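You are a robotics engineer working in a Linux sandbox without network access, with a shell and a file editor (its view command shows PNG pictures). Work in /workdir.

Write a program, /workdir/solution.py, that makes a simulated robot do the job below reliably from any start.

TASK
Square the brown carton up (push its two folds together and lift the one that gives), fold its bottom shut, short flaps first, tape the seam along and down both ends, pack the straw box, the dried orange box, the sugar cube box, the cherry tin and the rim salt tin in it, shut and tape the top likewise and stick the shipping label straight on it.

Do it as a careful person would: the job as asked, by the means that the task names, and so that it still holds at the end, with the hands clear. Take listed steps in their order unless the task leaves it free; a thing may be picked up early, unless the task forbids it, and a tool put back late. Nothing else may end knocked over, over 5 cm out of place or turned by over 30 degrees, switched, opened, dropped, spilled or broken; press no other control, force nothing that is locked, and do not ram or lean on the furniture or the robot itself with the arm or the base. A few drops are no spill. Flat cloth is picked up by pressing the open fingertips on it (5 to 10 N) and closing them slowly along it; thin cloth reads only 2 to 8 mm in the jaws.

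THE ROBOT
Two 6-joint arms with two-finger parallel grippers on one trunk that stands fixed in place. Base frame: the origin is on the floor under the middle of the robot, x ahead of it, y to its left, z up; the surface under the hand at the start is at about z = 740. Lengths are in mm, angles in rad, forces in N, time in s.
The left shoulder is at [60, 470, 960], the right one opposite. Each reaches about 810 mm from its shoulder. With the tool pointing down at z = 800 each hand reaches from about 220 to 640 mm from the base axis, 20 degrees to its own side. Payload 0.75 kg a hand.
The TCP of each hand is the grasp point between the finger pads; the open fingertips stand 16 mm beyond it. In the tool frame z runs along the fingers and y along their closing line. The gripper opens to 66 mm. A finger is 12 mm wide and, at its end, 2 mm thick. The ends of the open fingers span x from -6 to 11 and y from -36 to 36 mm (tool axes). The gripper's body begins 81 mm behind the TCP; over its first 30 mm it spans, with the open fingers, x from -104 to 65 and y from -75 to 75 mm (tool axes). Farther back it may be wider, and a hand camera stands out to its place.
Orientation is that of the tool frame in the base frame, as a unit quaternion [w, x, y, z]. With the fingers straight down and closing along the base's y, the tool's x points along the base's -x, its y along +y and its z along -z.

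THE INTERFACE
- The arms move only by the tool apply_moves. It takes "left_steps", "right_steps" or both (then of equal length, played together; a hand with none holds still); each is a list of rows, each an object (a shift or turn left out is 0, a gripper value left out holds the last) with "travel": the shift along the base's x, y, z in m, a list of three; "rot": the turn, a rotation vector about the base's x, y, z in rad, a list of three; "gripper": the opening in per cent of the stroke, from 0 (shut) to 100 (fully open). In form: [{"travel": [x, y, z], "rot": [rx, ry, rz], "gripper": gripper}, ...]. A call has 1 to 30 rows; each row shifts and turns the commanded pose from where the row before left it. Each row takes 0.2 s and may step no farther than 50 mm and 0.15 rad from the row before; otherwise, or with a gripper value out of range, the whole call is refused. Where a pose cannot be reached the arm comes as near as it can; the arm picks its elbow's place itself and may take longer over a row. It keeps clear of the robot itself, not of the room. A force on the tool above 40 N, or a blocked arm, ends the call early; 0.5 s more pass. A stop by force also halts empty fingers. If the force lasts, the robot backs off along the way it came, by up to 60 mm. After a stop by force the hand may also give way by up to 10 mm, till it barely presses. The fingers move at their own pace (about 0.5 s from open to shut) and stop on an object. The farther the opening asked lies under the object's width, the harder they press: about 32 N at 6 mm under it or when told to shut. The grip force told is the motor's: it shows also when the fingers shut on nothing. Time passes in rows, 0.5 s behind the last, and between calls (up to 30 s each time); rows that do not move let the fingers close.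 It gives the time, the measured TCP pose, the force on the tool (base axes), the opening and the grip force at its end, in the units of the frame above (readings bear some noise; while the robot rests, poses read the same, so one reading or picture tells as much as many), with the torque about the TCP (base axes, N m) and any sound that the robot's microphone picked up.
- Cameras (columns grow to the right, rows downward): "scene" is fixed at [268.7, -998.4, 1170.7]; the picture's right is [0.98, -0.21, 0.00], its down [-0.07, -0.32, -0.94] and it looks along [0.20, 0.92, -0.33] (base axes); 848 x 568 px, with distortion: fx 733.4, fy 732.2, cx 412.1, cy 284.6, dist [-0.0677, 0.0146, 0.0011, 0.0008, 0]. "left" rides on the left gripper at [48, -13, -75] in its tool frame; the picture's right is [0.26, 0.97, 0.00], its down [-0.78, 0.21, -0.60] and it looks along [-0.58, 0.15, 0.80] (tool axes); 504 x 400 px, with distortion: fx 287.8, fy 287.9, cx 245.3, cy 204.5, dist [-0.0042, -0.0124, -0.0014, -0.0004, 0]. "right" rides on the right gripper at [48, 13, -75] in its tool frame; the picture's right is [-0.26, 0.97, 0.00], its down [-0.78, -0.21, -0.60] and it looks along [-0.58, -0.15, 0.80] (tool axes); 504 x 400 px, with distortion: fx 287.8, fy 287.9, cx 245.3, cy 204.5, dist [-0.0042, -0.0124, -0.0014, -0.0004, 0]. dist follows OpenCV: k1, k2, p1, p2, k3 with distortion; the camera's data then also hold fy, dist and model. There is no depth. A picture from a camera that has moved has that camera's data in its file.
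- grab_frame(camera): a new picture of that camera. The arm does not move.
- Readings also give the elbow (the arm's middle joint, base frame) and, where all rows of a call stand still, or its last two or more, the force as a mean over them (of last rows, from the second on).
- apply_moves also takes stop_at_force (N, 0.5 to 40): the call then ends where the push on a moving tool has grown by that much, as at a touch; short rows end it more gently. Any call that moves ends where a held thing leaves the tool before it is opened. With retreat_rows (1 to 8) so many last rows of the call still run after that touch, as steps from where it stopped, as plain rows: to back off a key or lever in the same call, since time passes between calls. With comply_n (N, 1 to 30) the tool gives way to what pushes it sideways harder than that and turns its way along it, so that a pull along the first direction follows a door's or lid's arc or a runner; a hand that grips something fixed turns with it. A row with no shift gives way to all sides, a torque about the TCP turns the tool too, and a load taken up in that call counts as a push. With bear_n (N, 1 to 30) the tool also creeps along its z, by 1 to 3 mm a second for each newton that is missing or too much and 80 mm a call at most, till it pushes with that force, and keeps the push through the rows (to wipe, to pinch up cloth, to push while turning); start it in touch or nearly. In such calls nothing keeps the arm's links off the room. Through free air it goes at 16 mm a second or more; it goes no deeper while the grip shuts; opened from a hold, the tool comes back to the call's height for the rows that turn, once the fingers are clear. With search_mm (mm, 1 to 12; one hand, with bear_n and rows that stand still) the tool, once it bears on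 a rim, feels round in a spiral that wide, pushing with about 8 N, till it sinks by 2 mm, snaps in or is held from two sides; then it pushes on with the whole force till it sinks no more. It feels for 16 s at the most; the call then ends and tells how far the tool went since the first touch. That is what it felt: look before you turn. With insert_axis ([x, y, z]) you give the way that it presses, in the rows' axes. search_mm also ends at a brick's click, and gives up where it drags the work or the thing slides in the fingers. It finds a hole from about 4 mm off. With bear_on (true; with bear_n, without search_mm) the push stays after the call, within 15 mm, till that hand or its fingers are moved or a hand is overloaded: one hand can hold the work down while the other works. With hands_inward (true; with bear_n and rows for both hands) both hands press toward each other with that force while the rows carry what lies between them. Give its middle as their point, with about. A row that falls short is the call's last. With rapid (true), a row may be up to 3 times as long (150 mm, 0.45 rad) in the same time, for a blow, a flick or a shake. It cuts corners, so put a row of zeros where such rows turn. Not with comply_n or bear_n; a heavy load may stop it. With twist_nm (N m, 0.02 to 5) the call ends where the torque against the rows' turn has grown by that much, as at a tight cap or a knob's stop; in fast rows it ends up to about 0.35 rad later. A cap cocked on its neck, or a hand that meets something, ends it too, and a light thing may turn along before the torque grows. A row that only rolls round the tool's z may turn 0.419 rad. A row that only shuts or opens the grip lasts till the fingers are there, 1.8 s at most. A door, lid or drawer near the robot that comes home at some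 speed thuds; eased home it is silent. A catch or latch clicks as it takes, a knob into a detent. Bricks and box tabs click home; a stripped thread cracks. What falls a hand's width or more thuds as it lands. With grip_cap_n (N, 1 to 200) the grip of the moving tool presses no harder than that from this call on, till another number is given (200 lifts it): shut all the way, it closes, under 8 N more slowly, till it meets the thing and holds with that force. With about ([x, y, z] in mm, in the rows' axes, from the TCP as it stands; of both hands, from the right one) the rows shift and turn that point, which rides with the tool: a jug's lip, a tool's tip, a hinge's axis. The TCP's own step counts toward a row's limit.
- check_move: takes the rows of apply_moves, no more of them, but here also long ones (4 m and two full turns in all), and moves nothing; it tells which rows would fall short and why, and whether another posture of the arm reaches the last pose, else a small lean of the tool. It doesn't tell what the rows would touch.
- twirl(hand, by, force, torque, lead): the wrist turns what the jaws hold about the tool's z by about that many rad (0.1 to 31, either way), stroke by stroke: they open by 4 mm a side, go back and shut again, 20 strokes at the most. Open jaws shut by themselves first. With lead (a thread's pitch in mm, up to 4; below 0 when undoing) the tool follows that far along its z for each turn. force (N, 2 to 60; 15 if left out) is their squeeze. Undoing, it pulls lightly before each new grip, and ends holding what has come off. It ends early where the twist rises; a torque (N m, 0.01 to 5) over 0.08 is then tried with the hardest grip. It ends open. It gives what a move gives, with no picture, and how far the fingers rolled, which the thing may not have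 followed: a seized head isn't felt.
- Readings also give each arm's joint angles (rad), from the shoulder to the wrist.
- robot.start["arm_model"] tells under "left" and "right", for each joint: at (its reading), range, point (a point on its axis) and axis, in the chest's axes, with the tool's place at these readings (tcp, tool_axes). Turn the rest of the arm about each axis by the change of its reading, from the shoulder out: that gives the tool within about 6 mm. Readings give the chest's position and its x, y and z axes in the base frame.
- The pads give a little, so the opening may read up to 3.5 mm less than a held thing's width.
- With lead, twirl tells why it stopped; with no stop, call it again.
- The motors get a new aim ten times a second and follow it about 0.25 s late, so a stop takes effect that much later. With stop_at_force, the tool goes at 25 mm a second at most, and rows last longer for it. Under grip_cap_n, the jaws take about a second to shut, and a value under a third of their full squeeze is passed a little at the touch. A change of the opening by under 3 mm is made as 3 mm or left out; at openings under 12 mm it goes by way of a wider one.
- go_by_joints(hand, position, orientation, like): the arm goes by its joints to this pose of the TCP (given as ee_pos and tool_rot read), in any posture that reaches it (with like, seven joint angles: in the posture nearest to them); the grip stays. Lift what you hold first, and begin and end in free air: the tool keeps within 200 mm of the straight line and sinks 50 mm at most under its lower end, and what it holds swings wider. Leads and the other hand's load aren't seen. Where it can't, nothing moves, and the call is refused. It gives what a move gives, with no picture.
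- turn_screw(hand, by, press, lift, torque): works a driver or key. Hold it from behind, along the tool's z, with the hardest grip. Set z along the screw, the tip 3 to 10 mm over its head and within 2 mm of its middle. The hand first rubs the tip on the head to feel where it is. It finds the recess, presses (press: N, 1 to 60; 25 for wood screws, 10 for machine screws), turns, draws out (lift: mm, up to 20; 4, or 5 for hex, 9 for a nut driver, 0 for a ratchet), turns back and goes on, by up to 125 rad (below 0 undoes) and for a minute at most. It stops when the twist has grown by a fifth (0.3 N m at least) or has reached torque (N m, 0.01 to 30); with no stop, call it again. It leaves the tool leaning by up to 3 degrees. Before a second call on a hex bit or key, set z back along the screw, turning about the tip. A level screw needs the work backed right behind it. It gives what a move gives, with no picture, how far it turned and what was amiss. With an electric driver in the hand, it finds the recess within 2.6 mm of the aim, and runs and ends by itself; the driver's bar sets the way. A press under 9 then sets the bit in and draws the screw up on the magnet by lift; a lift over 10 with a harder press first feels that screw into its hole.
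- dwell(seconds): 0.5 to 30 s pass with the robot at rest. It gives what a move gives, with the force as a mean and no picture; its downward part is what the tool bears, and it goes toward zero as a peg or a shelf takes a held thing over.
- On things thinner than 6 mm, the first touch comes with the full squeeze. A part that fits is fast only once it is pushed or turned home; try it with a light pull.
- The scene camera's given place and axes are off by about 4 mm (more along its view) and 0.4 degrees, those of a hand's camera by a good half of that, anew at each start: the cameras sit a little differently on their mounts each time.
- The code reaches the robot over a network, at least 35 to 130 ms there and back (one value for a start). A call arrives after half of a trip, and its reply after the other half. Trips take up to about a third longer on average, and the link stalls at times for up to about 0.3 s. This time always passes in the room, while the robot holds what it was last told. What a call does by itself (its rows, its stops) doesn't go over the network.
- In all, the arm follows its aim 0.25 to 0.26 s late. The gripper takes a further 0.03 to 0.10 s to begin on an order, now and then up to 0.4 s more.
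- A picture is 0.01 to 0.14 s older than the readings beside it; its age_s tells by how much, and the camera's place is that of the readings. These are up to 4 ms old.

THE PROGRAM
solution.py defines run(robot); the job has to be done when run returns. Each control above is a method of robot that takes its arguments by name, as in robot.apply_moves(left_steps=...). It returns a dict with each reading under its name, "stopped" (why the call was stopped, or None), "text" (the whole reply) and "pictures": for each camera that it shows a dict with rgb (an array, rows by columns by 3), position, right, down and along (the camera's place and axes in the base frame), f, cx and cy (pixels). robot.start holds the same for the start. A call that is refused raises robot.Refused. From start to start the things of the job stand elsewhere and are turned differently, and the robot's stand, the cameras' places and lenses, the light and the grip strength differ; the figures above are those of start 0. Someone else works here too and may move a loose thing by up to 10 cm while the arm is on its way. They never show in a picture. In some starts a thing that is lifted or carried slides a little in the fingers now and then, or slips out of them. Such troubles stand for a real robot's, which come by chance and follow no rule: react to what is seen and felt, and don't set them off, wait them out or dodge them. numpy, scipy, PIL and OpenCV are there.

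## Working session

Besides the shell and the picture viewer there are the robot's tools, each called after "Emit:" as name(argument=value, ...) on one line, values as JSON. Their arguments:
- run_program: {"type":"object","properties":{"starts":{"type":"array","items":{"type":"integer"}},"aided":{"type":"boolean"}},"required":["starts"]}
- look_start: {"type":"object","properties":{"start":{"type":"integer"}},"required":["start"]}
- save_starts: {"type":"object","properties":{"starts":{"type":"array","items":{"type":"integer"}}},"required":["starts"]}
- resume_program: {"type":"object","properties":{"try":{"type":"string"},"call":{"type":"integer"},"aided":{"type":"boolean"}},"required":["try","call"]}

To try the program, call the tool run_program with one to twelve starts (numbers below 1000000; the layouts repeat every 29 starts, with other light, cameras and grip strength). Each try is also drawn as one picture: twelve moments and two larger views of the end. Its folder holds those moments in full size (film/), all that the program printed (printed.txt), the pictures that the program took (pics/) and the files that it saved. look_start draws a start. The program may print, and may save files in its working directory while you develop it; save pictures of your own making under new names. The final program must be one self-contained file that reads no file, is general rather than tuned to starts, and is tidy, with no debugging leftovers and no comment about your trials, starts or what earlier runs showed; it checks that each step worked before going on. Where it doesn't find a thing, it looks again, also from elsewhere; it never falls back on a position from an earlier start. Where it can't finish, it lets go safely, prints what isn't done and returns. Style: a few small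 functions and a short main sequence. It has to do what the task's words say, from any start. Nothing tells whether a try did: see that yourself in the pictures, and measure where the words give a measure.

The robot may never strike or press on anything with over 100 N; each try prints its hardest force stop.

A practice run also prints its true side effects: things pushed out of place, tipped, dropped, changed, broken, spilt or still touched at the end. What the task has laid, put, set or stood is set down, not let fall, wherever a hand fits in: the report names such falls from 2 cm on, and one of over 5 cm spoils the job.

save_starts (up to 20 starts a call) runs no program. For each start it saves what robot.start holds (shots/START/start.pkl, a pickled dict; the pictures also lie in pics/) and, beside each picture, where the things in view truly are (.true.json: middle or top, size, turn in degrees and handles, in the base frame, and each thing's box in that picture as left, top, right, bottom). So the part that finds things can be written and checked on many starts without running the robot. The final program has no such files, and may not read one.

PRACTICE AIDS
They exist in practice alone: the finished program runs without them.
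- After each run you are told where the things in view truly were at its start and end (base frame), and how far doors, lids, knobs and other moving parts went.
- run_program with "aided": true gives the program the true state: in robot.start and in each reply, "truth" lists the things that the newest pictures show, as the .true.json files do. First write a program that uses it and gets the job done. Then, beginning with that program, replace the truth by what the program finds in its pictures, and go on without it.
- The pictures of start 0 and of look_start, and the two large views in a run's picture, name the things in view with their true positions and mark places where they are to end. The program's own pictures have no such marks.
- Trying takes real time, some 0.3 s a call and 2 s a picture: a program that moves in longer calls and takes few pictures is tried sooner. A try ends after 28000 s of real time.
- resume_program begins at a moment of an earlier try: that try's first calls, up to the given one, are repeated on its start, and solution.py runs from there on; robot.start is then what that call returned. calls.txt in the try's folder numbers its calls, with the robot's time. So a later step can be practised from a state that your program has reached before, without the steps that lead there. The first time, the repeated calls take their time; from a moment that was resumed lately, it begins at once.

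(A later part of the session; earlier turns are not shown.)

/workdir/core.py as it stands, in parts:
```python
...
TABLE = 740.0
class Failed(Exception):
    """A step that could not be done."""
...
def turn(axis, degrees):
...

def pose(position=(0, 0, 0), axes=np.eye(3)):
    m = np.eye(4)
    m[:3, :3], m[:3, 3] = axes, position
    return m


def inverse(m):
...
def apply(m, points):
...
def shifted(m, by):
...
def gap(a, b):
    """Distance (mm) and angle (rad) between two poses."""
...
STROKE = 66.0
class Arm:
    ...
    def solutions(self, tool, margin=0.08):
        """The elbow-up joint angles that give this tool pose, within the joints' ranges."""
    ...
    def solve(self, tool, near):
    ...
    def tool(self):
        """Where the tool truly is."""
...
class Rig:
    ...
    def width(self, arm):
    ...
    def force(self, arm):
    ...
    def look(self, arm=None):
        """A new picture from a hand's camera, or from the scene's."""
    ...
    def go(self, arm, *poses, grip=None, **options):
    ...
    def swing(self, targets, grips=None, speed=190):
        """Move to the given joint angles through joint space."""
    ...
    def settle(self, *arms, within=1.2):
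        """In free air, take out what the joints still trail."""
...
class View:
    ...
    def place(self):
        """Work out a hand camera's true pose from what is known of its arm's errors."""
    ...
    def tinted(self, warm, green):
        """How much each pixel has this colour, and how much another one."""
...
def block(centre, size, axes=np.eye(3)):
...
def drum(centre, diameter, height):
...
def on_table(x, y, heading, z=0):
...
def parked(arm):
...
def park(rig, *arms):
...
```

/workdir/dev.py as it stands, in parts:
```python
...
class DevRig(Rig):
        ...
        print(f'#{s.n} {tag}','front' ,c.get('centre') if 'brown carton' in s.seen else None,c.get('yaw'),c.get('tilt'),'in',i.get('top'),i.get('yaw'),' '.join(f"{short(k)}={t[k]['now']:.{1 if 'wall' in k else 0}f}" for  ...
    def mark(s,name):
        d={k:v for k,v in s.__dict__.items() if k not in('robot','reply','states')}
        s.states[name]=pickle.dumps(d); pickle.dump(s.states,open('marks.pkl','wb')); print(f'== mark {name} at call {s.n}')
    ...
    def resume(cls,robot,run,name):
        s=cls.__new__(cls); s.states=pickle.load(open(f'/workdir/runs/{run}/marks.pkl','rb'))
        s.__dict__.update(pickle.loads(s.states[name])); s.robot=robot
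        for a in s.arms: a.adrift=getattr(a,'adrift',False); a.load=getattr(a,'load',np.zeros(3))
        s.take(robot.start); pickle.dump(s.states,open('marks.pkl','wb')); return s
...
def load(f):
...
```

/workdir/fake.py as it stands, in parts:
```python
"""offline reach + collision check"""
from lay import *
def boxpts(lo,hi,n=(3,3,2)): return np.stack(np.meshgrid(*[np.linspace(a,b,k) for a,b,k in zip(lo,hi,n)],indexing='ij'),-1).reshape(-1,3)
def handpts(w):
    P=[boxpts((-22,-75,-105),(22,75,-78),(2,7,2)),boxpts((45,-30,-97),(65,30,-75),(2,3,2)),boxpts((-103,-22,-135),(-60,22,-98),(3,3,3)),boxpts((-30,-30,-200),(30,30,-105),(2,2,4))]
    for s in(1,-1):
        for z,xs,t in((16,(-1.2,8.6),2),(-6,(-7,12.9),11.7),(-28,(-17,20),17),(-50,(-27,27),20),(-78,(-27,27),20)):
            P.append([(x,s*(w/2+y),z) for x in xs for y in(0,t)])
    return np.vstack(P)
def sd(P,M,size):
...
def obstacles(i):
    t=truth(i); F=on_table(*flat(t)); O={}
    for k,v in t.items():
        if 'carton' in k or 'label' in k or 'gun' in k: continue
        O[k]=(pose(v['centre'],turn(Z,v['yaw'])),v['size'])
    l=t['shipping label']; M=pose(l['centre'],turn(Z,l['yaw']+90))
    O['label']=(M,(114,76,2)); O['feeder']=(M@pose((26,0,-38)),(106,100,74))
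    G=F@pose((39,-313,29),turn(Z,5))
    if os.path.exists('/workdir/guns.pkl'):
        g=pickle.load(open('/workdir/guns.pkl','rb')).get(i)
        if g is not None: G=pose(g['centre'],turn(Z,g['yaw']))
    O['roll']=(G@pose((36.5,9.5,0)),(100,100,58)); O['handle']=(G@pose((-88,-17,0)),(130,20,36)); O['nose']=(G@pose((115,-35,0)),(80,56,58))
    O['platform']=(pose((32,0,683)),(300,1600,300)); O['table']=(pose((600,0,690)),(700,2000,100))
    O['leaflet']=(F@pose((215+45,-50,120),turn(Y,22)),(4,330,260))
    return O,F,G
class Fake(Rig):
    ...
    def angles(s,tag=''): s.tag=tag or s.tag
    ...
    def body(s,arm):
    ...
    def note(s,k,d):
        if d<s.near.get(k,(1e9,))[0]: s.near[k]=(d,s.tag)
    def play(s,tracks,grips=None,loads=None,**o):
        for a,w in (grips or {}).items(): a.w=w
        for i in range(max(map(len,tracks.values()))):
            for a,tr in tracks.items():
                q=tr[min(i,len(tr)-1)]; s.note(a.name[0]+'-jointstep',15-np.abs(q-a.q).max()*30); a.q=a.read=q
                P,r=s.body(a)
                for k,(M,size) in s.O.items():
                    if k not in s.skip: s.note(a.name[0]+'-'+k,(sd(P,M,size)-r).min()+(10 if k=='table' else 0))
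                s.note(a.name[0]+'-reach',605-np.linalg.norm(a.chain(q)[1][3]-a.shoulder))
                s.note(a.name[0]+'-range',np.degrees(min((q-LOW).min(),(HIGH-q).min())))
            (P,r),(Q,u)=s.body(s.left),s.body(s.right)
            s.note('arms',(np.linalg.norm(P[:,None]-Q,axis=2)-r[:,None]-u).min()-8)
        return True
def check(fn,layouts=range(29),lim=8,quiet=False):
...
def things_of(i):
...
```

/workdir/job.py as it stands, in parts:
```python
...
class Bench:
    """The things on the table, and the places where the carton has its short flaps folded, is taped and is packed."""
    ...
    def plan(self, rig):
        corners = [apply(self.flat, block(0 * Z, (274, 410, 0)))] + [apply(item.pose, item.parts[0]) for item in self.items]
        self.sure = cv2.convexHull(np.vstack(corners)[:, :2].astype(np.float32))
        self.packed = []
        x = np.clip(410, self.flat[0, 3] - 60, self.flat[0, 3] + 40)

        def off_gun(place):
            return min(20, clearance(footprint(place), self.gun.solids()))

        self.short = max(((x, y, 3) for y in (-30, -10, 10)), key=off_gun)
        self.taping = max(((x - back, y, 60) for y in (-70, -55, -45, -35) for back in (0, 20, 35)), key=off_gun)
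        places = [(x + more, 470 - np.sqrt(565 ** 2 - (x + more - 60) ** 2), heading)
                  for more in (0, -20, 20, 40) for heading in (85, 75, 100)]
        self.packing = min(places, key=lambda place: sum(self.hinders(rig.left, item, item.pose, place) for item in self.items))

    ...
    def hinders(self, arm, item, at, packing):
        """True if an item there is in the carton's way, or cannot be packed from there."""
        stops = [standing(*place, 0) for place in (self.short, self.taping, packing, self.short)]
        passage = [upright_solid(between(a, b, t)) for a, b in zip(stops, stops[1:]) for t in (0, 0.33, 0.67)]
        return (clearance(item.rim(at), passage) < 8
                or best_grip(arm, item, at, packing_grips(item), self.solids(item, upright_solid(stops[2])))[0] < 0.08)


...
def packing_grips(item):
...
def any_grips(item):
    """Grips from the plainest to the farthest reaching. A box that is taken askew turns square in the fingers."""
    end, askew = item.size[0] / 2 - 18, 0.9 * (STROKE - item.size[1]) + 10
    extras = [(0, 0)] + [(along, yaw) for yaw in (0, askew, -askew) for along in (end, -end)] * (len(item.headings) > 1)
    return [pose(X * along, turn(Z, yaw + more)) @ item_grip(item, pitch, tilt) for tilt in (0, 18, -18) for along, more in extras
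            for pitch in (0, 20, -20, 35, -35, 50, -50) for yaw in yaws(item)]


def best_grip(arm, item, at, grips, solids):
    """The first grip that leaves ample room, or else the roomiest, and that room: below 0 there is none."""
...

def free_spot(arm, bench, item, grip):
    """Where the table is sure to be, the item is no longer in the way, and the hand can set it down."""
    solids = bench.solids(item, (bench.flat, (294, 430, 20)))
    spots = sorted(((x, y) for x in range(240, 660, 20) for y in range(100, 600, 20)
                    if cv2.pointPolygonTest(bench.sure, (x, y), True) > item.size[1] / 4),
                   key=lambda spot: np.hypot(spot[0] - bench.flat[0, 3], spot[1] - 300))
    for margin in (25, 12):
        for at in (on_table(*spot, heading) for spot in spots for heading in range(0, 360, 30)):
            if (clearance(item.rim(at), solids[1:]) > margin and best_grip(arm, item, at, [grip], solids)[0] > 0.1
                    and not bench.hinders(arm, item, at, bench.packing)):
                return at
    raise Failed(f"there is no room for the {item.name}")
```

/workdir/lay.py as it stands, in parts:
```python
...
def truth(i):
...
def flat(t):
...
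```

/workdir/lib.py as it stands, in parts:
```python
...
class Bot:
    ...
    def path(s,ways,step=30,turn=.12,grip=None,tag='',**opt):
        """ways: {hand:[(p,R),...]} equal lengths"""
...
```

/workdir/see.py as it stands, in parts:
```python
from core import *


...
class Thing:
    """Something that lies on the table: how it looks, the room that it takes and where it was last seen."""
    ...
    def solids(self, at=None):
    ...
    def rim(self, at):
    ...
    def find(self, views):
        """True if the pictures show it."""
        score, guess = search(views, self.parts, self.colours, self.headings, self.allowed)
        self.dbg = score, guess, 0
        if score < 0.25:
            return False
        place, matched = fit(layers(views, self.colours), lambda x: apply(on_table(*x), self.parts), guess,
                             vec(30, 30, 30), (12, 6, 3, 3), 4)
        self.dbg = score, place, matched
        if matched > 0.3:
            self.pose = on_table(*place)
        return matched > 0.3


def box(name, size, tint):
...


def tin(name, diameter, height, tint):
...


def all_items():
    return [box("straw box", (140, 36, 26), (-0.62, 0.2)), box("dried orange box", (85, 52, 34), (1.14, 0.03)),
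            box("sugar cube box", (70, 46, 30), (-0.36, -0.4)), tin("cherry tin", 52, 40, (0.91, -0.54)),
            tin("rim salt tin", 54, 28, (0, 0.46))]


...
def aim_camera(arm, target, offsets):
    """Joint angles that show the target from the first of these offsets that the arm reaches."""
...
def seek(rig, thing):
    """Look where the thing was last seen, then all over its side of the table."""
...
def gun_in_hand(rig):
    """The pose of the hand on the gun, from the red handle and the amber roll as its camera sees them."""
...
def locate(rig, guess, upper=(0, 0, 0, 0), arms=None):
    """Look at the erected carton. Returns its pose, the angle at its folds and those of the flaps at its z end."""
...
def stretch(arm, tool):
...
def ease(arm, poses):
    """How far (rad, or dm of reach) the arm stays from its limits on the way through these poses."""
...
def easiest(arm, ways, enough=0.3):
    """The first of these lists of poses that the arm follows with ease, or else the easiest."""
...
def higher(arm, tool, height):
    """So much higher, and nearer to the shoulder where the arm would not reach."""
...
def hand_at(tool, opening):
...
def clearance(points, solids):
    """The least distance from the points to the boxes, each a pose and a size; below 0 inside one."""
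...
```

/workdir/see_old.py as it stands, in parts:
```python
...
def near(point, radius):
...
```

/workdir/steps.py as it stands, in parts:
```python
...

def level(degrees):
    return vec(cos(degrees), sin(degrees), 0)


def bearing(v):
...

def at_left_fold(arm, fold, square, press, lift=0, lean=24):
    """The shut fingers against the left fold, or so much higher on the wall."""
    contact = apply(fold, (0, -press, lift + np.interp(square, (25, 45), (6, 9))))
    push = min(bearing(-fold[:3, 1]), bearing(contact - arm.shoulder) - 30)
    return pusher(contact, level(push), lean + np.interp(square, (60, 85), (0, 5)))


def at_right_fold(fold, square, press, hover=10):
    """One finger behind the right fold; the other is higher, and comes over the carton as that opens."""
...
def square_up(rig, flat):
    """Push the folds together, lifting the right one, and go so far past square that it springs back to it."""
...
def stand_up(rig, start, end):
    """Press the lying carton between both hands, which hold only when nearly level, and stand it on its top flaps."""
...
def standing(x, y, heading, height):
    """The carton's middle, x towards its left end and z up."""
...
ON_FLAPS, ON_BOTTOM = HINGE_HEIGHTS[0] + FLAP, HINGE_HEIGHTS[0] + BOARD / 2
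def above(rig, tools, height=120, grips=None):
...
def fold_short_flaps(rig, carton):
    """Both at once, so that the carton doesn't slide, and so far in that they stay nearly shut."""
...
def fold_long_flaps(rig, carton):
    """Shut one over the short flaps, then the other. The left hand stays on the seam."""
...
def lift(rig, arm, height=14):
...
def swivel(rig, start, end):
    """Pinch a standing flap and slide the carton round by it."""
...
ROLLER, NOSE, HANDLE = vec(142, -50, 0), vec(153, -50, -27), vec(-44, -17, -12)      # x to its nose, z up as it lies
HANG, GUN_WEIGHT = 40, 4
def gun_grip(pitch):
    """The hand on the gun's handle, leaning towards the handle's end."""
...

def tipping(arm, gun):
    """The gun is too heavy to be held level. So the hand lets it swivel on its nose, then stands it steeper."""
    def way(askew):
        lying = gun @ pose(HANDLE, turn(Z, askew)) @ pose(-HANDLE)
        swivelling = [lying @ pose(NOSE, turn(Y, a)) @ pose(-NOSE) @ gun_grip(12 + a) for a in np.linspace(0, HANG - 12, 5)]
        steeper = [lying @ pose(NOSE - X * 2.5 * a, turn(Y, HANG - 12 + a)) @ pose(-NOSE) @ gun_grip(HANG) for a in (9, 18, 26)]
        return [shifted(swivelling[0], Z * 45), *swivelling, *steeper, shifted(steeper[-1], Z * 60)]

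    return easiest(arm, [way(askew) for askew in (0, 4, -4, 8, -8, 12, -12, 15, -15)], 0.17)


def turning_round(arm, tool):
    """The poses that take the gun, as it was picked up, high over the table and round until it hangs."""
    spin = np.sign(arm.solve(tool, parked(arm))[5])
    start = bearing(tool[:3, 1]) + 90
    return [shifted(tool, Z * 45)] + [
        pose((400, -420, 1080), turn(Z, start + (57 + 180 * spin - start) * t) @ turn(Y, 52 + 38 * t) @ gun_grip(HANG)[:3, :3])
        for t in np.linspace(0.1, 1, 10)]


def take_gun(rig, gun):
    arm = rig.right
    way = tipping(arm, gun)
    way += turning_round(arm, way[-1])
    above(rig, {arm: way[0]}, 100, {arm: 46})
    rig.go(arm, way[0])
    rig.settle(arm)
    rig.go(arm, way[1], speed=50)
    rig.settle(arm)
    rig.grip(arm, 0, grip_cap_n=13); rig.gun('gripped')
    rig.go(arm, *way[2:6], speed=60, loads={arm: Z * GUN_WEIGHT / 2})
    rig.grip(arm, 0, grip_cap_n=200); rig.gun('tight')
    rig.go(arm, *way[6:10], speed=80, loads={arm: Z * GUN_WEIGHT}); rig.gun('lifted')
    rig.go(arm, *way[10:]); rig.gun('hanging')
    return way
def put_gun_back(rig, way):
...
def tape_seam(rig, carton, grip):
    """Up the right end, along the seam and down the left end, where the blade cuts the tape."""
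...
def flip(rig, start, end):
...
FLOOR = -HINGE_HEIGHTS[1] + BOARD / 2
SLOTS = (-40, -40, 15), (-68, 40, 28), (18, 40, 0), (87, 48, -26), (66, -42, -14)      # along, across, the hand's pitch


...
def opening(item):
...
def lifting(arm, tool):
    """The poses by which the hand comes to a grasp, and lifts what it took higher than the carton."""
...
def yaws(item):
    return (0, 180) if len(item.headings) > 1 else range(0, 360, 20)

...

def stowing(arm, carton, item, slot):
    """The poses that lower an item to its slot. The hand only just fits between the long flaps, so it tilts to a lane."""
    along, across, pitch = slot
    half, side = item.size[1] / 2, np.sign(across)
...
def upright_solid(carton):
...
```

View /workdir/v/lay.png

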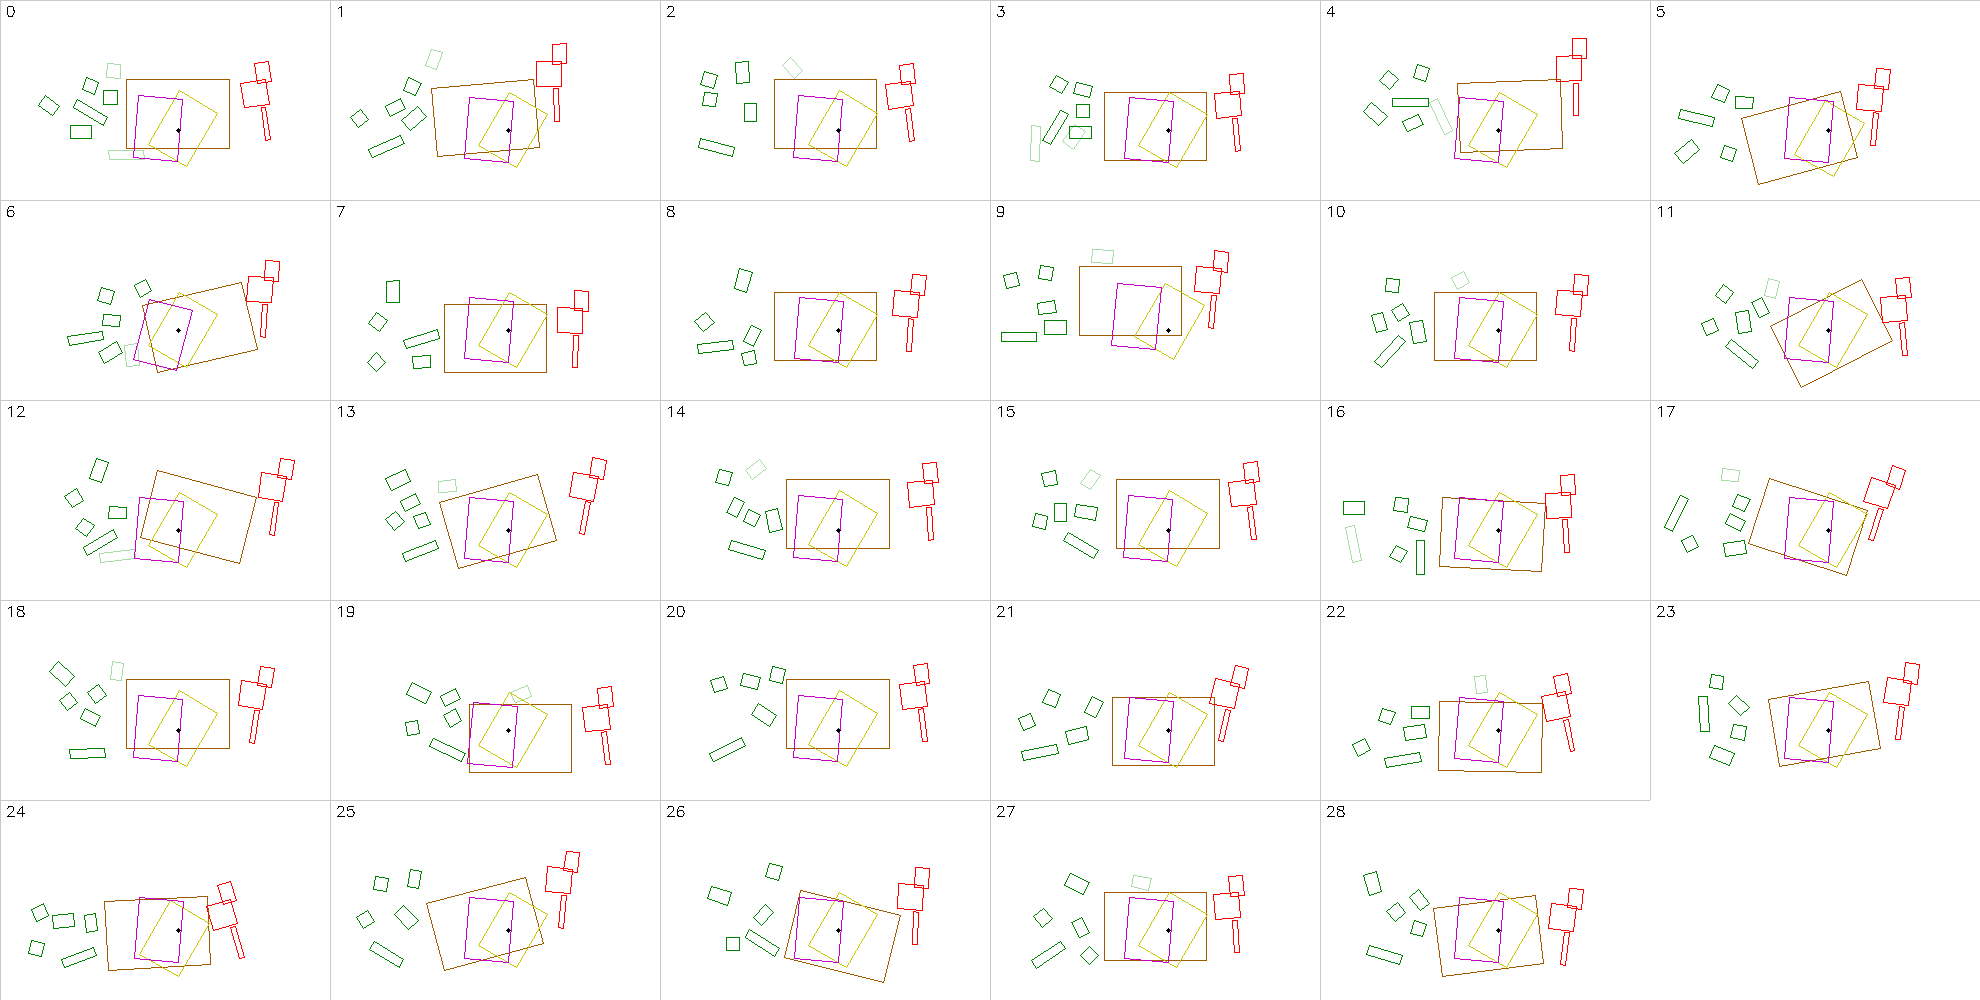

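```bash
cd /workdir && python - <<'E'
s=open('see.py').read()
s=s.replace('''        if matched > 0.3:
            self.pose = on_table(*place)
        return matched > 0.3
''','''        if matched < 0.3:
            return False
        last = 0 if self.pose is None else bearing(self.pose[:3, 0])
        self.pose = on_table(*place[:2], last + (place[2] - last + 90) % 180 - 90)
        return True
''')
s=s.replace('''def box(name, size, tint):
    return Thing(name, [block(Z * size[2] / 2, size)], lambda view: view.tinted(*tint), range(-90, 90, 10), (-160, 720, 800))


def tin(name, diameter, height, tint):
    return Thing(name, [drum(Z * height / 2, diameter, height)], lambda view: view.tinted(*tint), [0], (-160, 720, 800))


def all_items():
    return [box("straw box", (140, 36, 26), (-0.62, 0.2)), box("dried orange box", (85, 52, 34), (1.14, 0.03)),
            box("sugar cube box", (70, 46, 30), (-0.36, -0.4)), tin("cherry tin", 52, 40, (0.91, -0.54)),
            tin("rim salt tin", 54, 28, (0, 0.46))]
''','''class Item(Thing):
    """A box or a tin. Its slot tells where it goes, along and across the carton, and how the hand has to lean there."""

    def __init__(self, name, size, tint, slot):
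        self.round, self.slot = size[0] == size[1], slot
        shape = drum(Z * size[2] / 2, size[0], size[2]) if self.round else block(Z * size[2] / 2, size)
        super().__init__(name, [shape], lambda view: view.tinted(*tint),
                         [0] if self.round else range(-90, 90, 10), (-160, 720, 800))


def all_items():
    return [Item("straw box", (140, 36, 26), (-0.62, 0.2), (-40, -40, 15)),
            Item("dried orange box", (85, 52, 34), (1.14, 0.03), (-68, 40, 28)),
            Item("sugar cube box", (70, 46, 30), (-0.36, -0.4), (18, 40, 0)),
            Item("cherry tin", (52, 52, 40), (0.91, -0.54), (87, 48, -26)),
            Item("rim salt tin", (54, 54, 28), (0, 0.46), (66, -42, -14))]
''')
open('see.py','w').write(s)
s=open('steps.py').read()
a,b=s.index('def level('),s.index('def at_left_fold(')
lv=s[a:b]; s=s[:a]+s[b:]
s=s.replace("SLOTS = (-40, -40, 15), (-68, 40, 28), (18, 40, 0), (87, 48, -26), (66, -42, -14)      # along, across, the hand's pitch\n","")
s=s.replace("return (0, 180) if len(item.headings) > 1 else range(0, 360, 20)","return range(0, 360, 20) if item.round else (0, 180)")
s=s.replace("def stowing(arm, carton, item, slot):","def stowing(arm, carton, item):").replace("along, across, pitch = slot","along, across, pitch = item.slot")
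open('steps.py','w').write(s)
s=open('core.py').read()
s=s.replace('def pose(position',lv+'def pose(position')
open('core.py','w').write(s)
s=open('job.py').read()
s=s.replace('* (len(item.headings) > 1)','* (not item.round)')
s+='''

# ---------------------------------------------------------------- moving the items

def pick_up(rig, arm, item, choose):
    """Take the item with the grip that choose() finds for the place where it lies. Returns that grip."""
    for _ in range(4):
        grip, expected = choose(), item.pose
        way = lifting(arm, item.pose @ grip)
        above(rig, {arm: way[-1]}, 0, {arm: STROKE})
        rig.go(arm, way[0], speed=180)
        found = item.find([rig.look(arm)]); rig.item(item, 'seen')
        if found and gap(expected, item.pose) < (10, 0) and gap(expected, item.pose)[1] < 0.2:
            way = lifting(arm, item.pose @ grip)
            rig.go(arm, way[1], grip=STROKE if grip[1, 1] ** 2 < 0.95 and not item.round else opening(item))
            rig.settle(arm)
            rig.go(arm, way[2], speed=60)
            rig.settle(arm, within=2.5)
            rig.grip(arm, 0); rig.item(item, 'gripped', arm, grip)
            if abs(rig.width(arm) - item.size[1]) < 8:
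                rig.go(arm, *way[3:]); rig.item(item, 'lifted', arm, grip)
                if abs(rig.width(arm) - item.size[1]) < 8:
                    return grip
            else:
                rig.grip(arm, STROKE)
                rig.go(arm, way[1], way[0])
        rig.go(arm, way[-1], speed=180)
        seek(rig, item)
    raise Failed(f"the {item.name} could not be picked up")


def set_down(rig, arm, item, way):
    """Follow the way to its end, let go there and come back."""
    above(rig, {arm: way[0]}, 0)
    rig.go(arm, way[1])
    rig.settle(arm, within=2)
    rig.go(arm, *way[2:-1], speed=90)
    rig.settle(arm); rig.item(item, 'over', arm)
    rig.go(arm, way[-1], speed=50); rig.item(item, 'down', arm)
    rig.grip(arm, item.size[1] + 13); rig.item(item, 'open', arm)
    rig.go(arm, *way[-2::-1]); rig.item(item, 'left', arm)


def move_item(rig, bench, arm, item, obstacle, spot):
    def choose():
        room, grip = best_grip(arm, item, item.pose, any_grips(item), bench.solids(item, obstacle))
        if room < 0.03:
            raise Failed(f"the {item.name} is out of reach")
        return grip

    grip = pick_up(rig, arm, item, choose)
    item.pose = spot(grip)
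    way = lifting(arm, shifted(item.pose @ grip, Z))
    set_down(rig, arm, item, [way[5], way[0], way[1], way[2]])
    seek(rig, item)


def clear_away(rig, bench, item, obstacle):
    """Move an item that hinders. What the left hand cannot reach, the right one passes it by way of the flat carton."""
    left, right = rig.arms
    if best_grip(left, item, item.pose, any_grips(item), bench.solids(item, obstacle))[0] < 0.08:
        middle = [pose((bench.flat[0, 3], 0, TABLE + 12), turn(Z, heading)) for heading in range(0, 360, 30)]
        move_item(rig, bench, right, item, obstacle, lambda grip: max(middle, key=lambda at: min(
            ease(right, lifting(right, at @ grip)), best_grip(left, item, at, any_grips(item), [])[0])))
        park(rig, right)
        item.pose = shifted(item.pose, Z * 9)
    move_item(rig, bench, left, item, obstacle, lambda grip: free_spot(left, bench, item, grip, obstacle))


def pack(rig, bench, carton, item):
    arm, walls = rig.left, upright_solid(carton)

    def choose():
        for _ in range(3):
            room, grip = best_grip(arm, item, item.pose, packing_grips(item), bench.solids(item, walls))
            if room > 0.03:
                return grip
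            clear_away(rig, bench, item, walls)
        raise Failed(f"the {item.name} cannot be taken from where it lies")

    pick_up(rig, arm, item, choose)
    set_down(rig, arm, item, stowing(arm, carton, item))
    bench.packed.append(item)


# ---------------------------------------------------------------- the job

def erect(rig, bench):
    for item in bench.items:
        if bench.hinders(rig.left, item, item.pose, bench.packing):
            clear_away(rig, bench, item, (bench.flat, (274, 410, 20)))
    park(rig, *rig.arms); rig.mark('cleared')
    lying, square, _ = locate(rig, square_up(rig, bench.flat)); rig.where(lying, square)
    if abs(square - 90) > 15:
        raise Failed("the carton did not stay square")
    bench.carton = lying; rig.mark('square')
    bench.carton = standing(*bench.short, ON_FLAPS)
    stand_up(rig, lying, bench.carton); rig.mark('stood')


def bring(rig, bench, place, flaps):
    """Find the standing carton and slide it to this place. Returns the angles of its upper flaps."""
    goal = standing(*place, bench.carton[2, 3] - TABLE)
    for _ in range(3):
        bench.carton, square, flaps = locate(rig, bench.carton, flaps); rig.where(bench.carton, square, flaps)
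        distance, angle = gap(bench.carton, goal)
        if distance < 15 and angle < 0.1:
            return flaps
        swivel(rig, bench.carton, goal)
        bench.carton = goal
    raise Failed("the carton could not be slid into place")


def close_end(rig, bench):
    bring(rig, bench, bench.short, (0, 0, 0, 0))
    fold_short_flaps(rig, bench.carton); rig.mark('short')
    bring(rig, bench, bench.taping, (0, 80, 0, 80)); rig.mark('swivelled')
    fold_long_flaps(rig, bench.carton); rig.mark('long')
    bench.carton, square, flaps = locate(rig, bench.carton, (90, 90, 90, 90), [rig.right]); rig.where(bench.carton, square, flaps)
    seek(rig, bench.gun); rig.item(bench.gun, 'seen')
    way = take_gun(rig, shifted(bench.gun.pose, Z * 29))
    grip = gun_in_hand(rig); print('in hand', rig.dbg); rig.mark('gun')
    tape_seam(rig, bench.carton, grip)
    put_gun_back(rig, way)
    lift(rig, rig.left, 100)
    park(rig, *rig.arms); rig.mark('taped')


def turn_upright(rig, bench):
    start = locate(rig, bench.carton, (90, 90, 90, 90))[0]; rig.where(start)
    bench.carton = standing(*bench.packing, ON_BOTTOM)
    flip(rig, start, bench.carton); rig.mark('flipped')
    bring(rig, bench, bench.packing, (0, 0, 0, 0))
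    park(rig, rig.right)
'''
s=s.replace('def free_spot(arm, bench, item, grip):','def free_spot(arm, bench, item, grip, obstacle):').replace("bench.solids(item, (bench.flat, (294, 430, 20)))","bench.solids(item, (obstacle[0], np.add(obstacle[1], (20, 20, 0))))")
s=s.replace("if found and gap(expected, item.pose) < (10, 0) and gap(expected, item.pose)[1] < 0.2:","if found and np.all(np.less(gap(expected, item.pose), (12, 0.2))):")
open('job.py','w').write(s)

s=open('dev.py').read()
s=s.replace('''    def mark(s,name):
''','''    def item(s,it,tag,arm=None,grip=None):
        t=s.truth.get({'tape gun':'red tape gun'}.get(it.name,it.name),{}); fresh='' if t.get('name') in s.seen else 'STALE'
        out=f"#{s.n} {it.name[:6]} {tag} true {t.get('centre')} {t.get('yaw')} tilt {t.get('tilt')} {fresh}"
        if tag=='seen': out+=f" est {np.round(it.dbg[1],1)} score {it.dbg[0]:.2f} m {it.dbg[2]:.2f}"
        if arm: out+=f" w {s.width(arm)} e {np.round(arm.tool[:3,3]-arm.goal[:3,3],1)} F {np.round(s.force(arm))}"
        if grip is not None: out+=f" held {np.round(apply(arm.tool@inverse(grip),Z*it.size[2]/2),1)}"
        print(out)
    def where(s,C,square=0,flaps=()):
        print(f'#{s.n} located',np.round(C[:3,3],1),round(bearing(C[:3,0])-90,1),'sq',round(square,1),np.round(flaps),'m',round(s.dbg[1],2),end=' | '); s.angles()
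    def mark(s,name):
        while name in s.states: name+='2'
''')
s=s.replace("s.__dict__.update(pickle.loads(s.states[name])); s.robot=robot","s.__dict__.update(pickle.loads(s.states[name])); s.robot=robot; s.heard=''\n        s.states={k:s.states[k] for k in list(s.states)[:list(s.states).index(name)+1]}")
open('dev.py','w').write(s)
s=open('see.py').read()
s=s.replace('''        super().__init__(name, [shape], lambda view: view.tinted(*tint),
                         [0] if self.round else range(-90, 90, 10), (-160, 720, 800))
''','''        super().__init__(name, [shape], methodcaller("tinted", *tint),
                         [0] if self.round else range(-90, 90, 10), (-160, 720, 800))
''').replace('from core import *','from core import *\nfrom operator import methodcaller')
open('see.py','w').write(s)
E
cat > t15.py <<'E'
from fake import *
import job,see
from job import *
def stub(g):
    def find(s,views): s.dbg=0,0,0; s.pose=on_table(*s.pose[:2,3],bearing(s.pose[:3,0])); return True
    Thing.find=find
    Fake.look=lambda s,arm=None:None
    def item(s,it,tag,arm=None,grip=None):
        s.tag=it.name[:3]+'-'+tag
        if tag=='seen': s.O.pop(it.name,0); s.cur=it
        if tag=='left' and not s.O.get('carton'): s.O[it.name]=it.solids()[0]
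    Fake.item=item; Fake.where=Fake.tp=lambda *a:0; Fake.dbg=0
    Fake.gun=lambda s,t:(setattr(s,'tag','gun-'+t),s.skip.update(('roll','handle','nose')) if t!='let go' else s.skip.clear())
    def mark(s,n): s.tag='after-'+n
    Fake.mark=mark
    Fake.width=lambda s,arm:s.cur.size[1]
    def loc(rig,guess,upper=(0,0,0,0),arms=None):
        arms=arms or rig.arms; t=rig.tag; rig.tag='locate'
        for back,aside in((60,230),(130,120))[:3-len(arms)]:
            rig.swing({arm: aim_camera(arm, guess[:3, 3], [(-back - more, (aside + more) * arm.side, 330) for more in (0, 50, 100)]) for arm in arms})
        rig.tag='after-locate-'+t
        return guess,90,upper
    job.locate=loc; job.gun_in_hand=lambda rig:pose((-52,-16,-4),turn(Y,-47)@turn(X,180))
def whole(g):
    stub(g); b=Bench.__new__(Bench); b.items,b.gun,b.label,b.flat=things_of(g.i); b.plan(g)
    erect(g,b); close_end(g,b); turn_upright(g,b)
    for it in b.items:
        g.O['carton']=upright_solid(b.carton); g.O['carton']=(g.O['carton'][0]@pose(Z*-200),(1,1,1)); pack(g,b,b.carton,it)
    g.O.pop('carton'); close_end(g,b)
if __name__=='__main__':
    import io,contextlib,sys
    with contextlib.redirect_stdout(io.StringIO()): B=check(whole,[int(a) for a in sys.argv[1:]] or range(29),6,True)
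    for k,v in B.items():
        if 'carton' not in k: print('  ',k,' '.join(v[:12]),f'(+{len(v)-12})' if len(v)>12 else '')
E
time python t15.py
```

```text
   arms@wedged 0:-0 1:-0 2:-0 3:-0 4:-0 5:-0 6:-0 7:-0 8:-0 9:-0 10:-0 11:-0 (+17)
   r-roll@above 0:1 2:1 8:4 9:1 14:1 15:1 18:1 19:1 20:1 23:1 25:1 28:1 
   r-handle@tap-seen 0:-8 2:-9 3:-9 5:-10 6:-9 7:-10 8:-10 10:-10 11:-9 12:-9 13:-10 14:-8 (+13)
   FAIL@tap-seen:the right arm  1 4 9 25 
   l-dried orange box@after-cleared 1:2 3:5 10:1 14:-4 20:2 22:4 
   r-roll@after-cleared 3:5 6:-11 11:-24 22:0 
   l-cherry tin@after-cleared 5:3 
   r-roll@near 5:1 7:1 13:1 27:2 
   r-platform@above 5:0 24:0 
   l-jointstep@dri-gripped 6:5 
   l-straw box@after-cleared 7:-6 
   r-reach@120 9:5 
   l-leaflet@rim-seen 10:0 
   l-jointstep@lifted 11:-76 
   l-leaflet@sug-gripped 11:-2 
   l-range@lifted 11:5 
   r-nose@above 11:1 
   l-range@25 12:5 
   l-cherry tin@sug-seen 14:6 
   r-leaflet@sug-seen 19:-2 
   l-leaflet@sug-seen 22:4 27:2 
   r-roll@down 24:-17 
   l-range@rim-seen 26:5 
   l-rim salt tin@sug-over 27:5 
real	4m32.101s
user	4m31.451s
sys	0m0.130s
```

```bash
cd /workdir && python - <<'E'
s=open('fake.py').read()
s=s.replace("if d<s.near.get(k,(1e9,))[0]: s.near[k]=(d,s.tag)","k=k+'/'+s.fn\n        if d<s.near.get(k,(1e9,))[0]: s.near[k]=(d,s.tag)")
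s=s.replace("        for a,w in (grips or {}).items(): a.w=w\n","""        for a,w in (grips or {}).items(): a.w=w
        f=sys._getframe(1)
        while f.f_code.co_name in('move','go','swing','grip','bear','both','above','press','lift','roll','<genexpr>'): f=f.f_back
        s.fn=f.f_code.co_name; O=[(k,inverse(M),np.array(z)/2) for k,(M,z) in s.O.items() if k not in s.skip]
        Rm=np.array([o[1][:3,:3].T for o in O]); Tm=np.array([o[1][:3,3] for o in O])[:,None]; Hm=np.array([o[2] for o in O])[:,None]; B={}
""")
s=s.replace("""                P,r=s.body(a)
                for k,(M,size) in s.O.items():
                    if k not in s.skip: s.note(a.name[0]+'-'+k,(sd(P,M,size)-r).min()+(10 if k=='table' else 0))
""","""                P,r=B[a]=s.body(a); D=np.abs(P@Rm+Tm)-Hm; E=np.maximum(D,0); D=(np.sqrt((E*E).sum(-1))+np.minimum(D.max(-1),0)-r).min(1)
                for (k,_,_),d in zip(O,D):
                    if d<20: s.note(a.name[0]+'-'+k,d+(10 if k=='table' else 0))
""")
s=s.replace("""            (P,r),(Q,u)=s.body(s.left),s.body(s.right)
            s.note('arms',(np.linalg.norm(P[:,None]-Q,axis=2)-r[:,None]-u).min()-8)""","""            (P,r),(Q,u)=[B[a] if a in B else B.setdefault(a,s.body(a)) for a in s.arms]
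            if P[:,1].min()-Q[:,1].max()<100: s.note('arms',(cdist(P,Q)-r[:,None]-u).min()-8)""")
s=s.replace("from lay import *","from lay import *\nfrom scipy.spatial.distance import cdist\nimport functools").replace("def handpts(w):","@functools.cache\ndef handpts(w):")
s=s.replace("O['roll']=(G@pose((36.5,9.5,0)),(100,100,58))","O['roll']=(G@pose((36.5,9.5,-2)),(100,100,54))")
open('fake.py','w').write(s)
E
cat > t16.py <<'E'
from fake import *
from job import *
R=Arm('right',-1)
for i in (0,1,4,9,25,5,13):
    gun=shifted(things_of(i)[1].pose,Z*29); w=tipping(R,gun); w+=turning_round(R,w[-1]) if ease(R,w)>0 else []
    print(i,np.round(gun[:2,3]),[f'{ease(R,[t]):.2f}/{stretch(R,t):.0f}' for t in w[:10]],ease(R,w))
E
python t16.py; python - <<'E'
import sys; sys.path.insert(0,'/workdir')
from lay import *
import pickle
G=pickle.load(open('/workdir/guns.pkl','rb'))
for i in (1,4,6,11,24): print(i,G[i],truth(i).get('red tape gun'))
E
```

```text
0 [ 520. -372.] ['0.33/387', '0.36/384', '0.34/388', '0.32/396', '0.30/408', '0.28/423', '0.21/457', '0.17/493', '0.16/525', '0.17/546'] 0.15677741519547617
1 [ 598. -224.] ['0.42/507', '0.43/505', '0.42/508', '0.41/516', '0.39/526', '0.37/540', '0.31/572', '-1.00/606', '-1.00/637', '-1.00/654'] -1
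4 [ 620. -344.] ['0.17/487', '0.18/485', '0.17/489', '0.16/497', '0.15/508', '0.14/523', '0.11/556', '0.10/592', '-1.00/625', '-1.00/642'] -1
9 [ 572. -217.] ['0.56/491', '0.48/489', '0.52/492', '0.54/499', '0.56/509', '0.54/522', '0.46/552', '0.21/584', '-1.00/613', '-1.00/631'] -1
25 [ 572. -259.] ['0.56/472', '0.53/470', '0.56/473', '0.54/480', '0.52/491', '0.49/504', '0.41/535', '0.37/568', '0.07/598', '-1.00/616'] -1
5 [ 502. -225.] ['0.62/427', '0.52/424', '0.58/428', '0.64/435', '0.65/445', '0.61/458', '0.50/488', '0.44/520', '0.42/549', '0.36/569'] 0.1801317585880645
13 [ 546. -356.] ['0.45/415', '0.46/413', '0.46/416', '0.44/424', '0.41/435', '0.39/450', '0.31/482', '0.26/517', '0.25/548', '0.26/568'] 0.18518945651470403
1 {'centre': (np.float64(597.9353790458589), np.float64(-224.07252875390859), 769), 'yaw': np.float64(1.3865742419328264)} None
4 {'centre': (np.float64(620.1599116776536), np.float64(-343.52453909447064), 769), 'yaw': np.float64(0.5075182454254513)} None
6 {'centre': (np.float64(535.3251157935584), np.float64(-383.97309247359584), 769), 'yaw': np.float64(-3.8017074451023394)} None
11 {'centre': (np.float64(459.80851789198715), np.float64(-327.06259793311636), 769), 'yaw': np.float64(4.911155586676515)} None
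24 {'centre': (np.float64(438.45599004747083), np.float64(-245.8343143056297), 769), 'yaw': np.float64(17.237165863767924)} None
```

```bash
cd /workdir && python - <<'E'
s=open('steps.py').read()
a,b=s.index('def tipping('),s.index('def take_gun(')
s=s[:a]+'''def tipping(arm, gun):
    """The gun is too heavy to be held level. So the hand lets it swivel on its nose, then draws it back and steeper."""
    def way(askew, draw):
        lying = gun @ pose(HANDLE, turn(Z, askew)) @ pose(-HANDLE)
        swivelling = [lying @ pose(NOSE, turn(Y, a)) @ pose(-NOSE) @ gun_grip(12 + a) for a in np.linspace(0, HANG - 12, 5)]
        steeper = [lying @ pose(NOSE - X * draw * a, turn(Y, HANG - 12 + a)) @ pose(-NOSE) @ gun_grip(HANG) for a in (9, 18, 26)]
        return [shifted(swivelling[0], Z * 45), *swivelling, *steeper, higher(arm, steeper[-1], 60)]

    return easiest(arm, [way(askew, draw) for draw in (2.5, 4, 5.5) for askew in (0, 4, -4, 8, -8, 12, -12, 15, -15)], 0.12)


def turning_round(arm, tool):
    """The poses that take the gun, as it was picked up, high over the table and round until it hangs."""
    spin = np.sign(arm.solve(tool, parked(arm))[5])
    start = bearing(tool[:3, 1]) + 90
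    return [higher(arm, tool, 45)] + [
        pose((400, -420, 1080), turn(Z, start + (57 + 180 * spin - start) * t) @ turn(Y, 52 + 38 * t) @ gun_grip(HANG)[:3, :3])
        for t in np.linspace(0.1, 1, 10)]


'''+s[b:]
open('steps.py','w').write(s)
s=open('job.py').read()
s=s.replace('''        self.short = max(''','''        def fold_clear(middle):
            hand = hand_at(at_right_fold(middle @ pose(Y * (LENGTH + WIDTH) / 2), 2, -7), STROKE)
            return min(10, clearance(hand, self.gun.solids()))

        self.pushed = max((self.flat @ pose(X * offset) for offset in (0, -12, -24, -36)), key=fold_clear)
        self.short = max(''')
s=s.replace('''        return (clearance(item.rim(at), passage) < 8
''','''        passage += [(self.pushed @ pose(Y * 230), (50, 50, 100))] * (self.carton is None)
        return (clearance(item.rim(at), passage) < 8
''').replace("        self.packed = []\n","        self.packed, self.carton = [], None\n")
s=s.replace("locate(rig, square_up(rig, bench.flat))","locate(rig, square_up(rig, bench.pushed) @ pose(Z * apply(inverse(bench.pushed), bench.flat[:3, 3])[0]))")
open('job.py','w').write(s)
s=open('t15.py').read()
s=s.replace("b.plan(g)\n","b.plan(g); g.near['offset']=(6+apply(inverse(b.flat),b.pushed[:3,3])[0]+.01,'')\n")
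a=s.index("if __name__")
s=s[:a]+'''def one(i):
    import io,contextlib
    with contextlib.redirect_stdout(io.StringIO()): return check(whole,[i],6,True)
if __name__=='__main__':
    import multiprocessing as mp; B={}
    for b in mp.Pool(2).map(one,[int(a) for a in sys.argv[1:]] or range(29),1):
        for k,v in b.items(): B.setdefault(k,[]).extend(v)
    for k,v in B.items():
        if 'carton' not in k and 'handle/take' not in k and 'arms/fold_long' not in k: print('  ',k,' '.join(v[:12]),f'(+{len(v)-12})' if len(v)>12 else '')
'''
open('t15.py','w').write(s)
E
export OMP_NUM_THREADS=1 OPENBLAS_NUM_THREADS=1; time python t15.py
```

```text
   r-roll/stand_up@above 0:5 2:5 9:5 14:5 15:5 18:5 19:5 20:5 23:5 25:5 28:5 
   offset@ 3:-18 6:-18 11:-18 18:-30 21:-30 22:-6 24:-30 27:-30 
   r-roll/stand_up@near 5:5 7:5 11:6 13:5 
   r-platform/flip@above 5:0 
   l-jointstep/pick_up@dri-gripped 6:5 
   r-handle/square_up@after-cleared 6:2 21:-2 
   r-handle/flip@above 7:4 
   r-reach/square_up@120 9:5 
   l-leaflet/pick_up@rim-seen 10:0 
   l-leaflet/pick_up@sug-gripped 11:-2 
   r-roll/square_up@after-cleared 11:-20 24:-11 
   l-jointstep/stand_up@lifted 11:-76 
   l-range/stand_up@lifted 11:5 
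   r-nose/stand_up@above 11:4 
   l-range/square_up@25 12:5 
   r-leaflet/pick_up@sug-seen 19:-2 
   l-leaflet/pick_up@sug-seen 22:4 27:2 
   l-dried orange box/set_down@sug-open 22:4 
   FAIL@gun-lifted:the right arm  24 
   l-range/pick_up@rim-seen 26:5 
real	0m50.583s
user	1m39.261s
sys	0m0.098s
```

```bash
cd /workdir && cat > t16.py <<'E'
from fake import *
from job import *
R=Arm('right',-1)
for i in (3,6,11,18,21,24,16,17):
    items,gun,lab,F=things_of(i); out=[]
    for off in (24,0,-24,-44):
        T=at_right_fold(F@pose((off,205,0)),2,-7); H=hand_at(T,66); d=[clearance(p[None],gun.solids()) for p in H]; k=np.argmin(d)
        out.append(f'{off}: {d[k]:.0f} at {np.round(apply(inverse(T),H[k])).astype(int)} z{H[k][2]-740:.0f}')
    print(i,'roll in flat frame',np.round(apply(inverse(F)@gun.pose,vec(36.5,9.5,0)))[:2],*out)
print(np.round(T,2))
gun=shifted(things_of(24)[1].pose,Z*29); w=tipping(R,gun); w+=turning_round(R,w[-1])
for t in w: print(np.round(R.solutions(t,0),2))
E
python t16.py
```

```text
3 roll in flat frame [  87. -288.] 24: 5 at [ 20 -33 -28] z63 0: 5 at [ 20 -33 -28] z63 -24: 11 at [ 20 -33 -28] z63 -44: 17 at [ 13 -45  -6] z47
6 roll in flat frame [  93. -268.] 24: -15 at [ 13 -33  -6] z43 0: -12 at [ 11 -40   5] z35 -24: 2 at [ 20  50 -28] z34 -44: -4 at [ 20  50 -28] z34
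11 roll in flat frame [ -25. -268.] 24: -15 at [ 20  50 -28] z34 0: -24 at [ 20  50 -28] z34 -24: -18 at [ 20  33 -28] z40 -44: -12 at [13 33 -6] z20
18 roll in flat frame [  75. -296.] 24: 8 at [ 20 -33 -28] z63 0: 6 at [ 20 -33 -28] z63 -24: 10 at [ 20 -33 -28] z63 -44: 15 at [ 13 -45  -6] z47
21 roll in flat frame [ 151. -246.] 24: -9 at [ 20  50 -28] z34 0: -8 at [ 20  33 -28] z40 -24: -7 at [13 33 -6] z20 -44: 2 at [ 13 -33  -6] z43
24 roll in flat frame [  60. -260.] 24: -19 at [ 11 -33   5] z32 0: -19 at [ 11 -40   5] z35 -24: -14 at [ 13 -33  -6] z43 -44: -11 at [ 13 -45  -6] z47
16 roll in flat frame [ 132. -257.] 24: -11 at [ 13 -45  -6] z47 0: 12 at [ -7 -45  -6] z48 -24: 34 at [ 65  30 -75] z81 -44: 37 at [ 65  30 -75] z81
17 roll in flat frame [ 218. -230.] 24: 16 at [ 13 -33  -6] z43 0: 16 at [ 13 -33  -6] z43 -24: 16 at [ 13 -33  -6] z43 -44: 17 at [ 13 -45  -6] z47
[[  -0.28   -0.89    0.35  337.36]
 [  -0.96    0.29   -0.02 -169.97]
 [  -0.08   -0.34   -0.94  766.73]
 [   0.      0.      0.      1.  ]]
[[ 0.55  0.31  2.09 -0.13  0.55 -2.72]
 [ 0.55  0.31  2.09  3.02 -0.55  0.42]]
[[ 0.55  0.43  2.1  -0.16  0.42 -2.68]
 [ 0.55  0.43  2.1   2.98 -0.42  0.47]]
[[ 0.55  0.37  2.08 -0.14  0.49 -2.71]
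 [ 0.55  0.37  2.08  3.   -0.49  0.44]]
[[ 0.55  0.32  2.05 -0.12  0.57 -2.73]
 [ 0.55  0.32  2.05  3.02 -0.57  0.41]]
[[ 0.54  0.29  2.   -0.1   0.65 -2.76]
 [ 0.54  0.29  2.    3.04 -0.65  0.38]]
[[ 0.53  0.28  1.93 -0.09  0.73 -2.78]
 [ 0.53  0.28  1.93  3.05 -0.73  0.36]]
[[ 0.51  0.3   1.78 -0.02  1.01 -2.86]]
[[ 0.49  0.36  1.61  0.03  1.27 -2.89]]
[[ 0.47  0.45  1.43  0.06  1.5  -2.91]]
[[ 0.47  0.4   1.3   0.06  1.68 -2.9 ]]
[[ 0.47  0.39  1.17  0.06  1.82 -2.89]]
[[ 0.13  0.13  1.37  0.04  1.92 -3.  ]]
[[ 0.08  0.16  1.34  0.12  1.97 -2.79]]
[[ 0.03  0.17  1.34  0.21  1.98 -2.58]]
[[-0.02  0.17  1.36  0.32  1.97 -2.38]]
[[-0.09  0.14  1.43  0.43  1.92 -2.19]]
[[-0.15  0.09  1.52  0.54  1.83 -2.03]
 [-0.15  0.09  1.52 -2.6  -1.83  1.11]]
[[-0.2   0.02  1.63  0.64  1.72 -1.89]
 [-0.2   0.02  1.63 -2.5  -1.72  1.25]]
[[-0.25 -0.07  1.76  0.73  1.58 -1.76]
 [-0.25 -0.07  1.76 -2.41 -1.58  1.38]]
[[-0.29 -0.17  1.9   0.82  1.42 -1.65]
 [-0.29 -0.17  1.9  -2.33 -1.42  1.49]]
[[-0.3  -0.28  2.04  0.89  1.24 -1.54]
 [-0.3  -0.28  2.04 -2.25 -1.24  1.6 ]]
```

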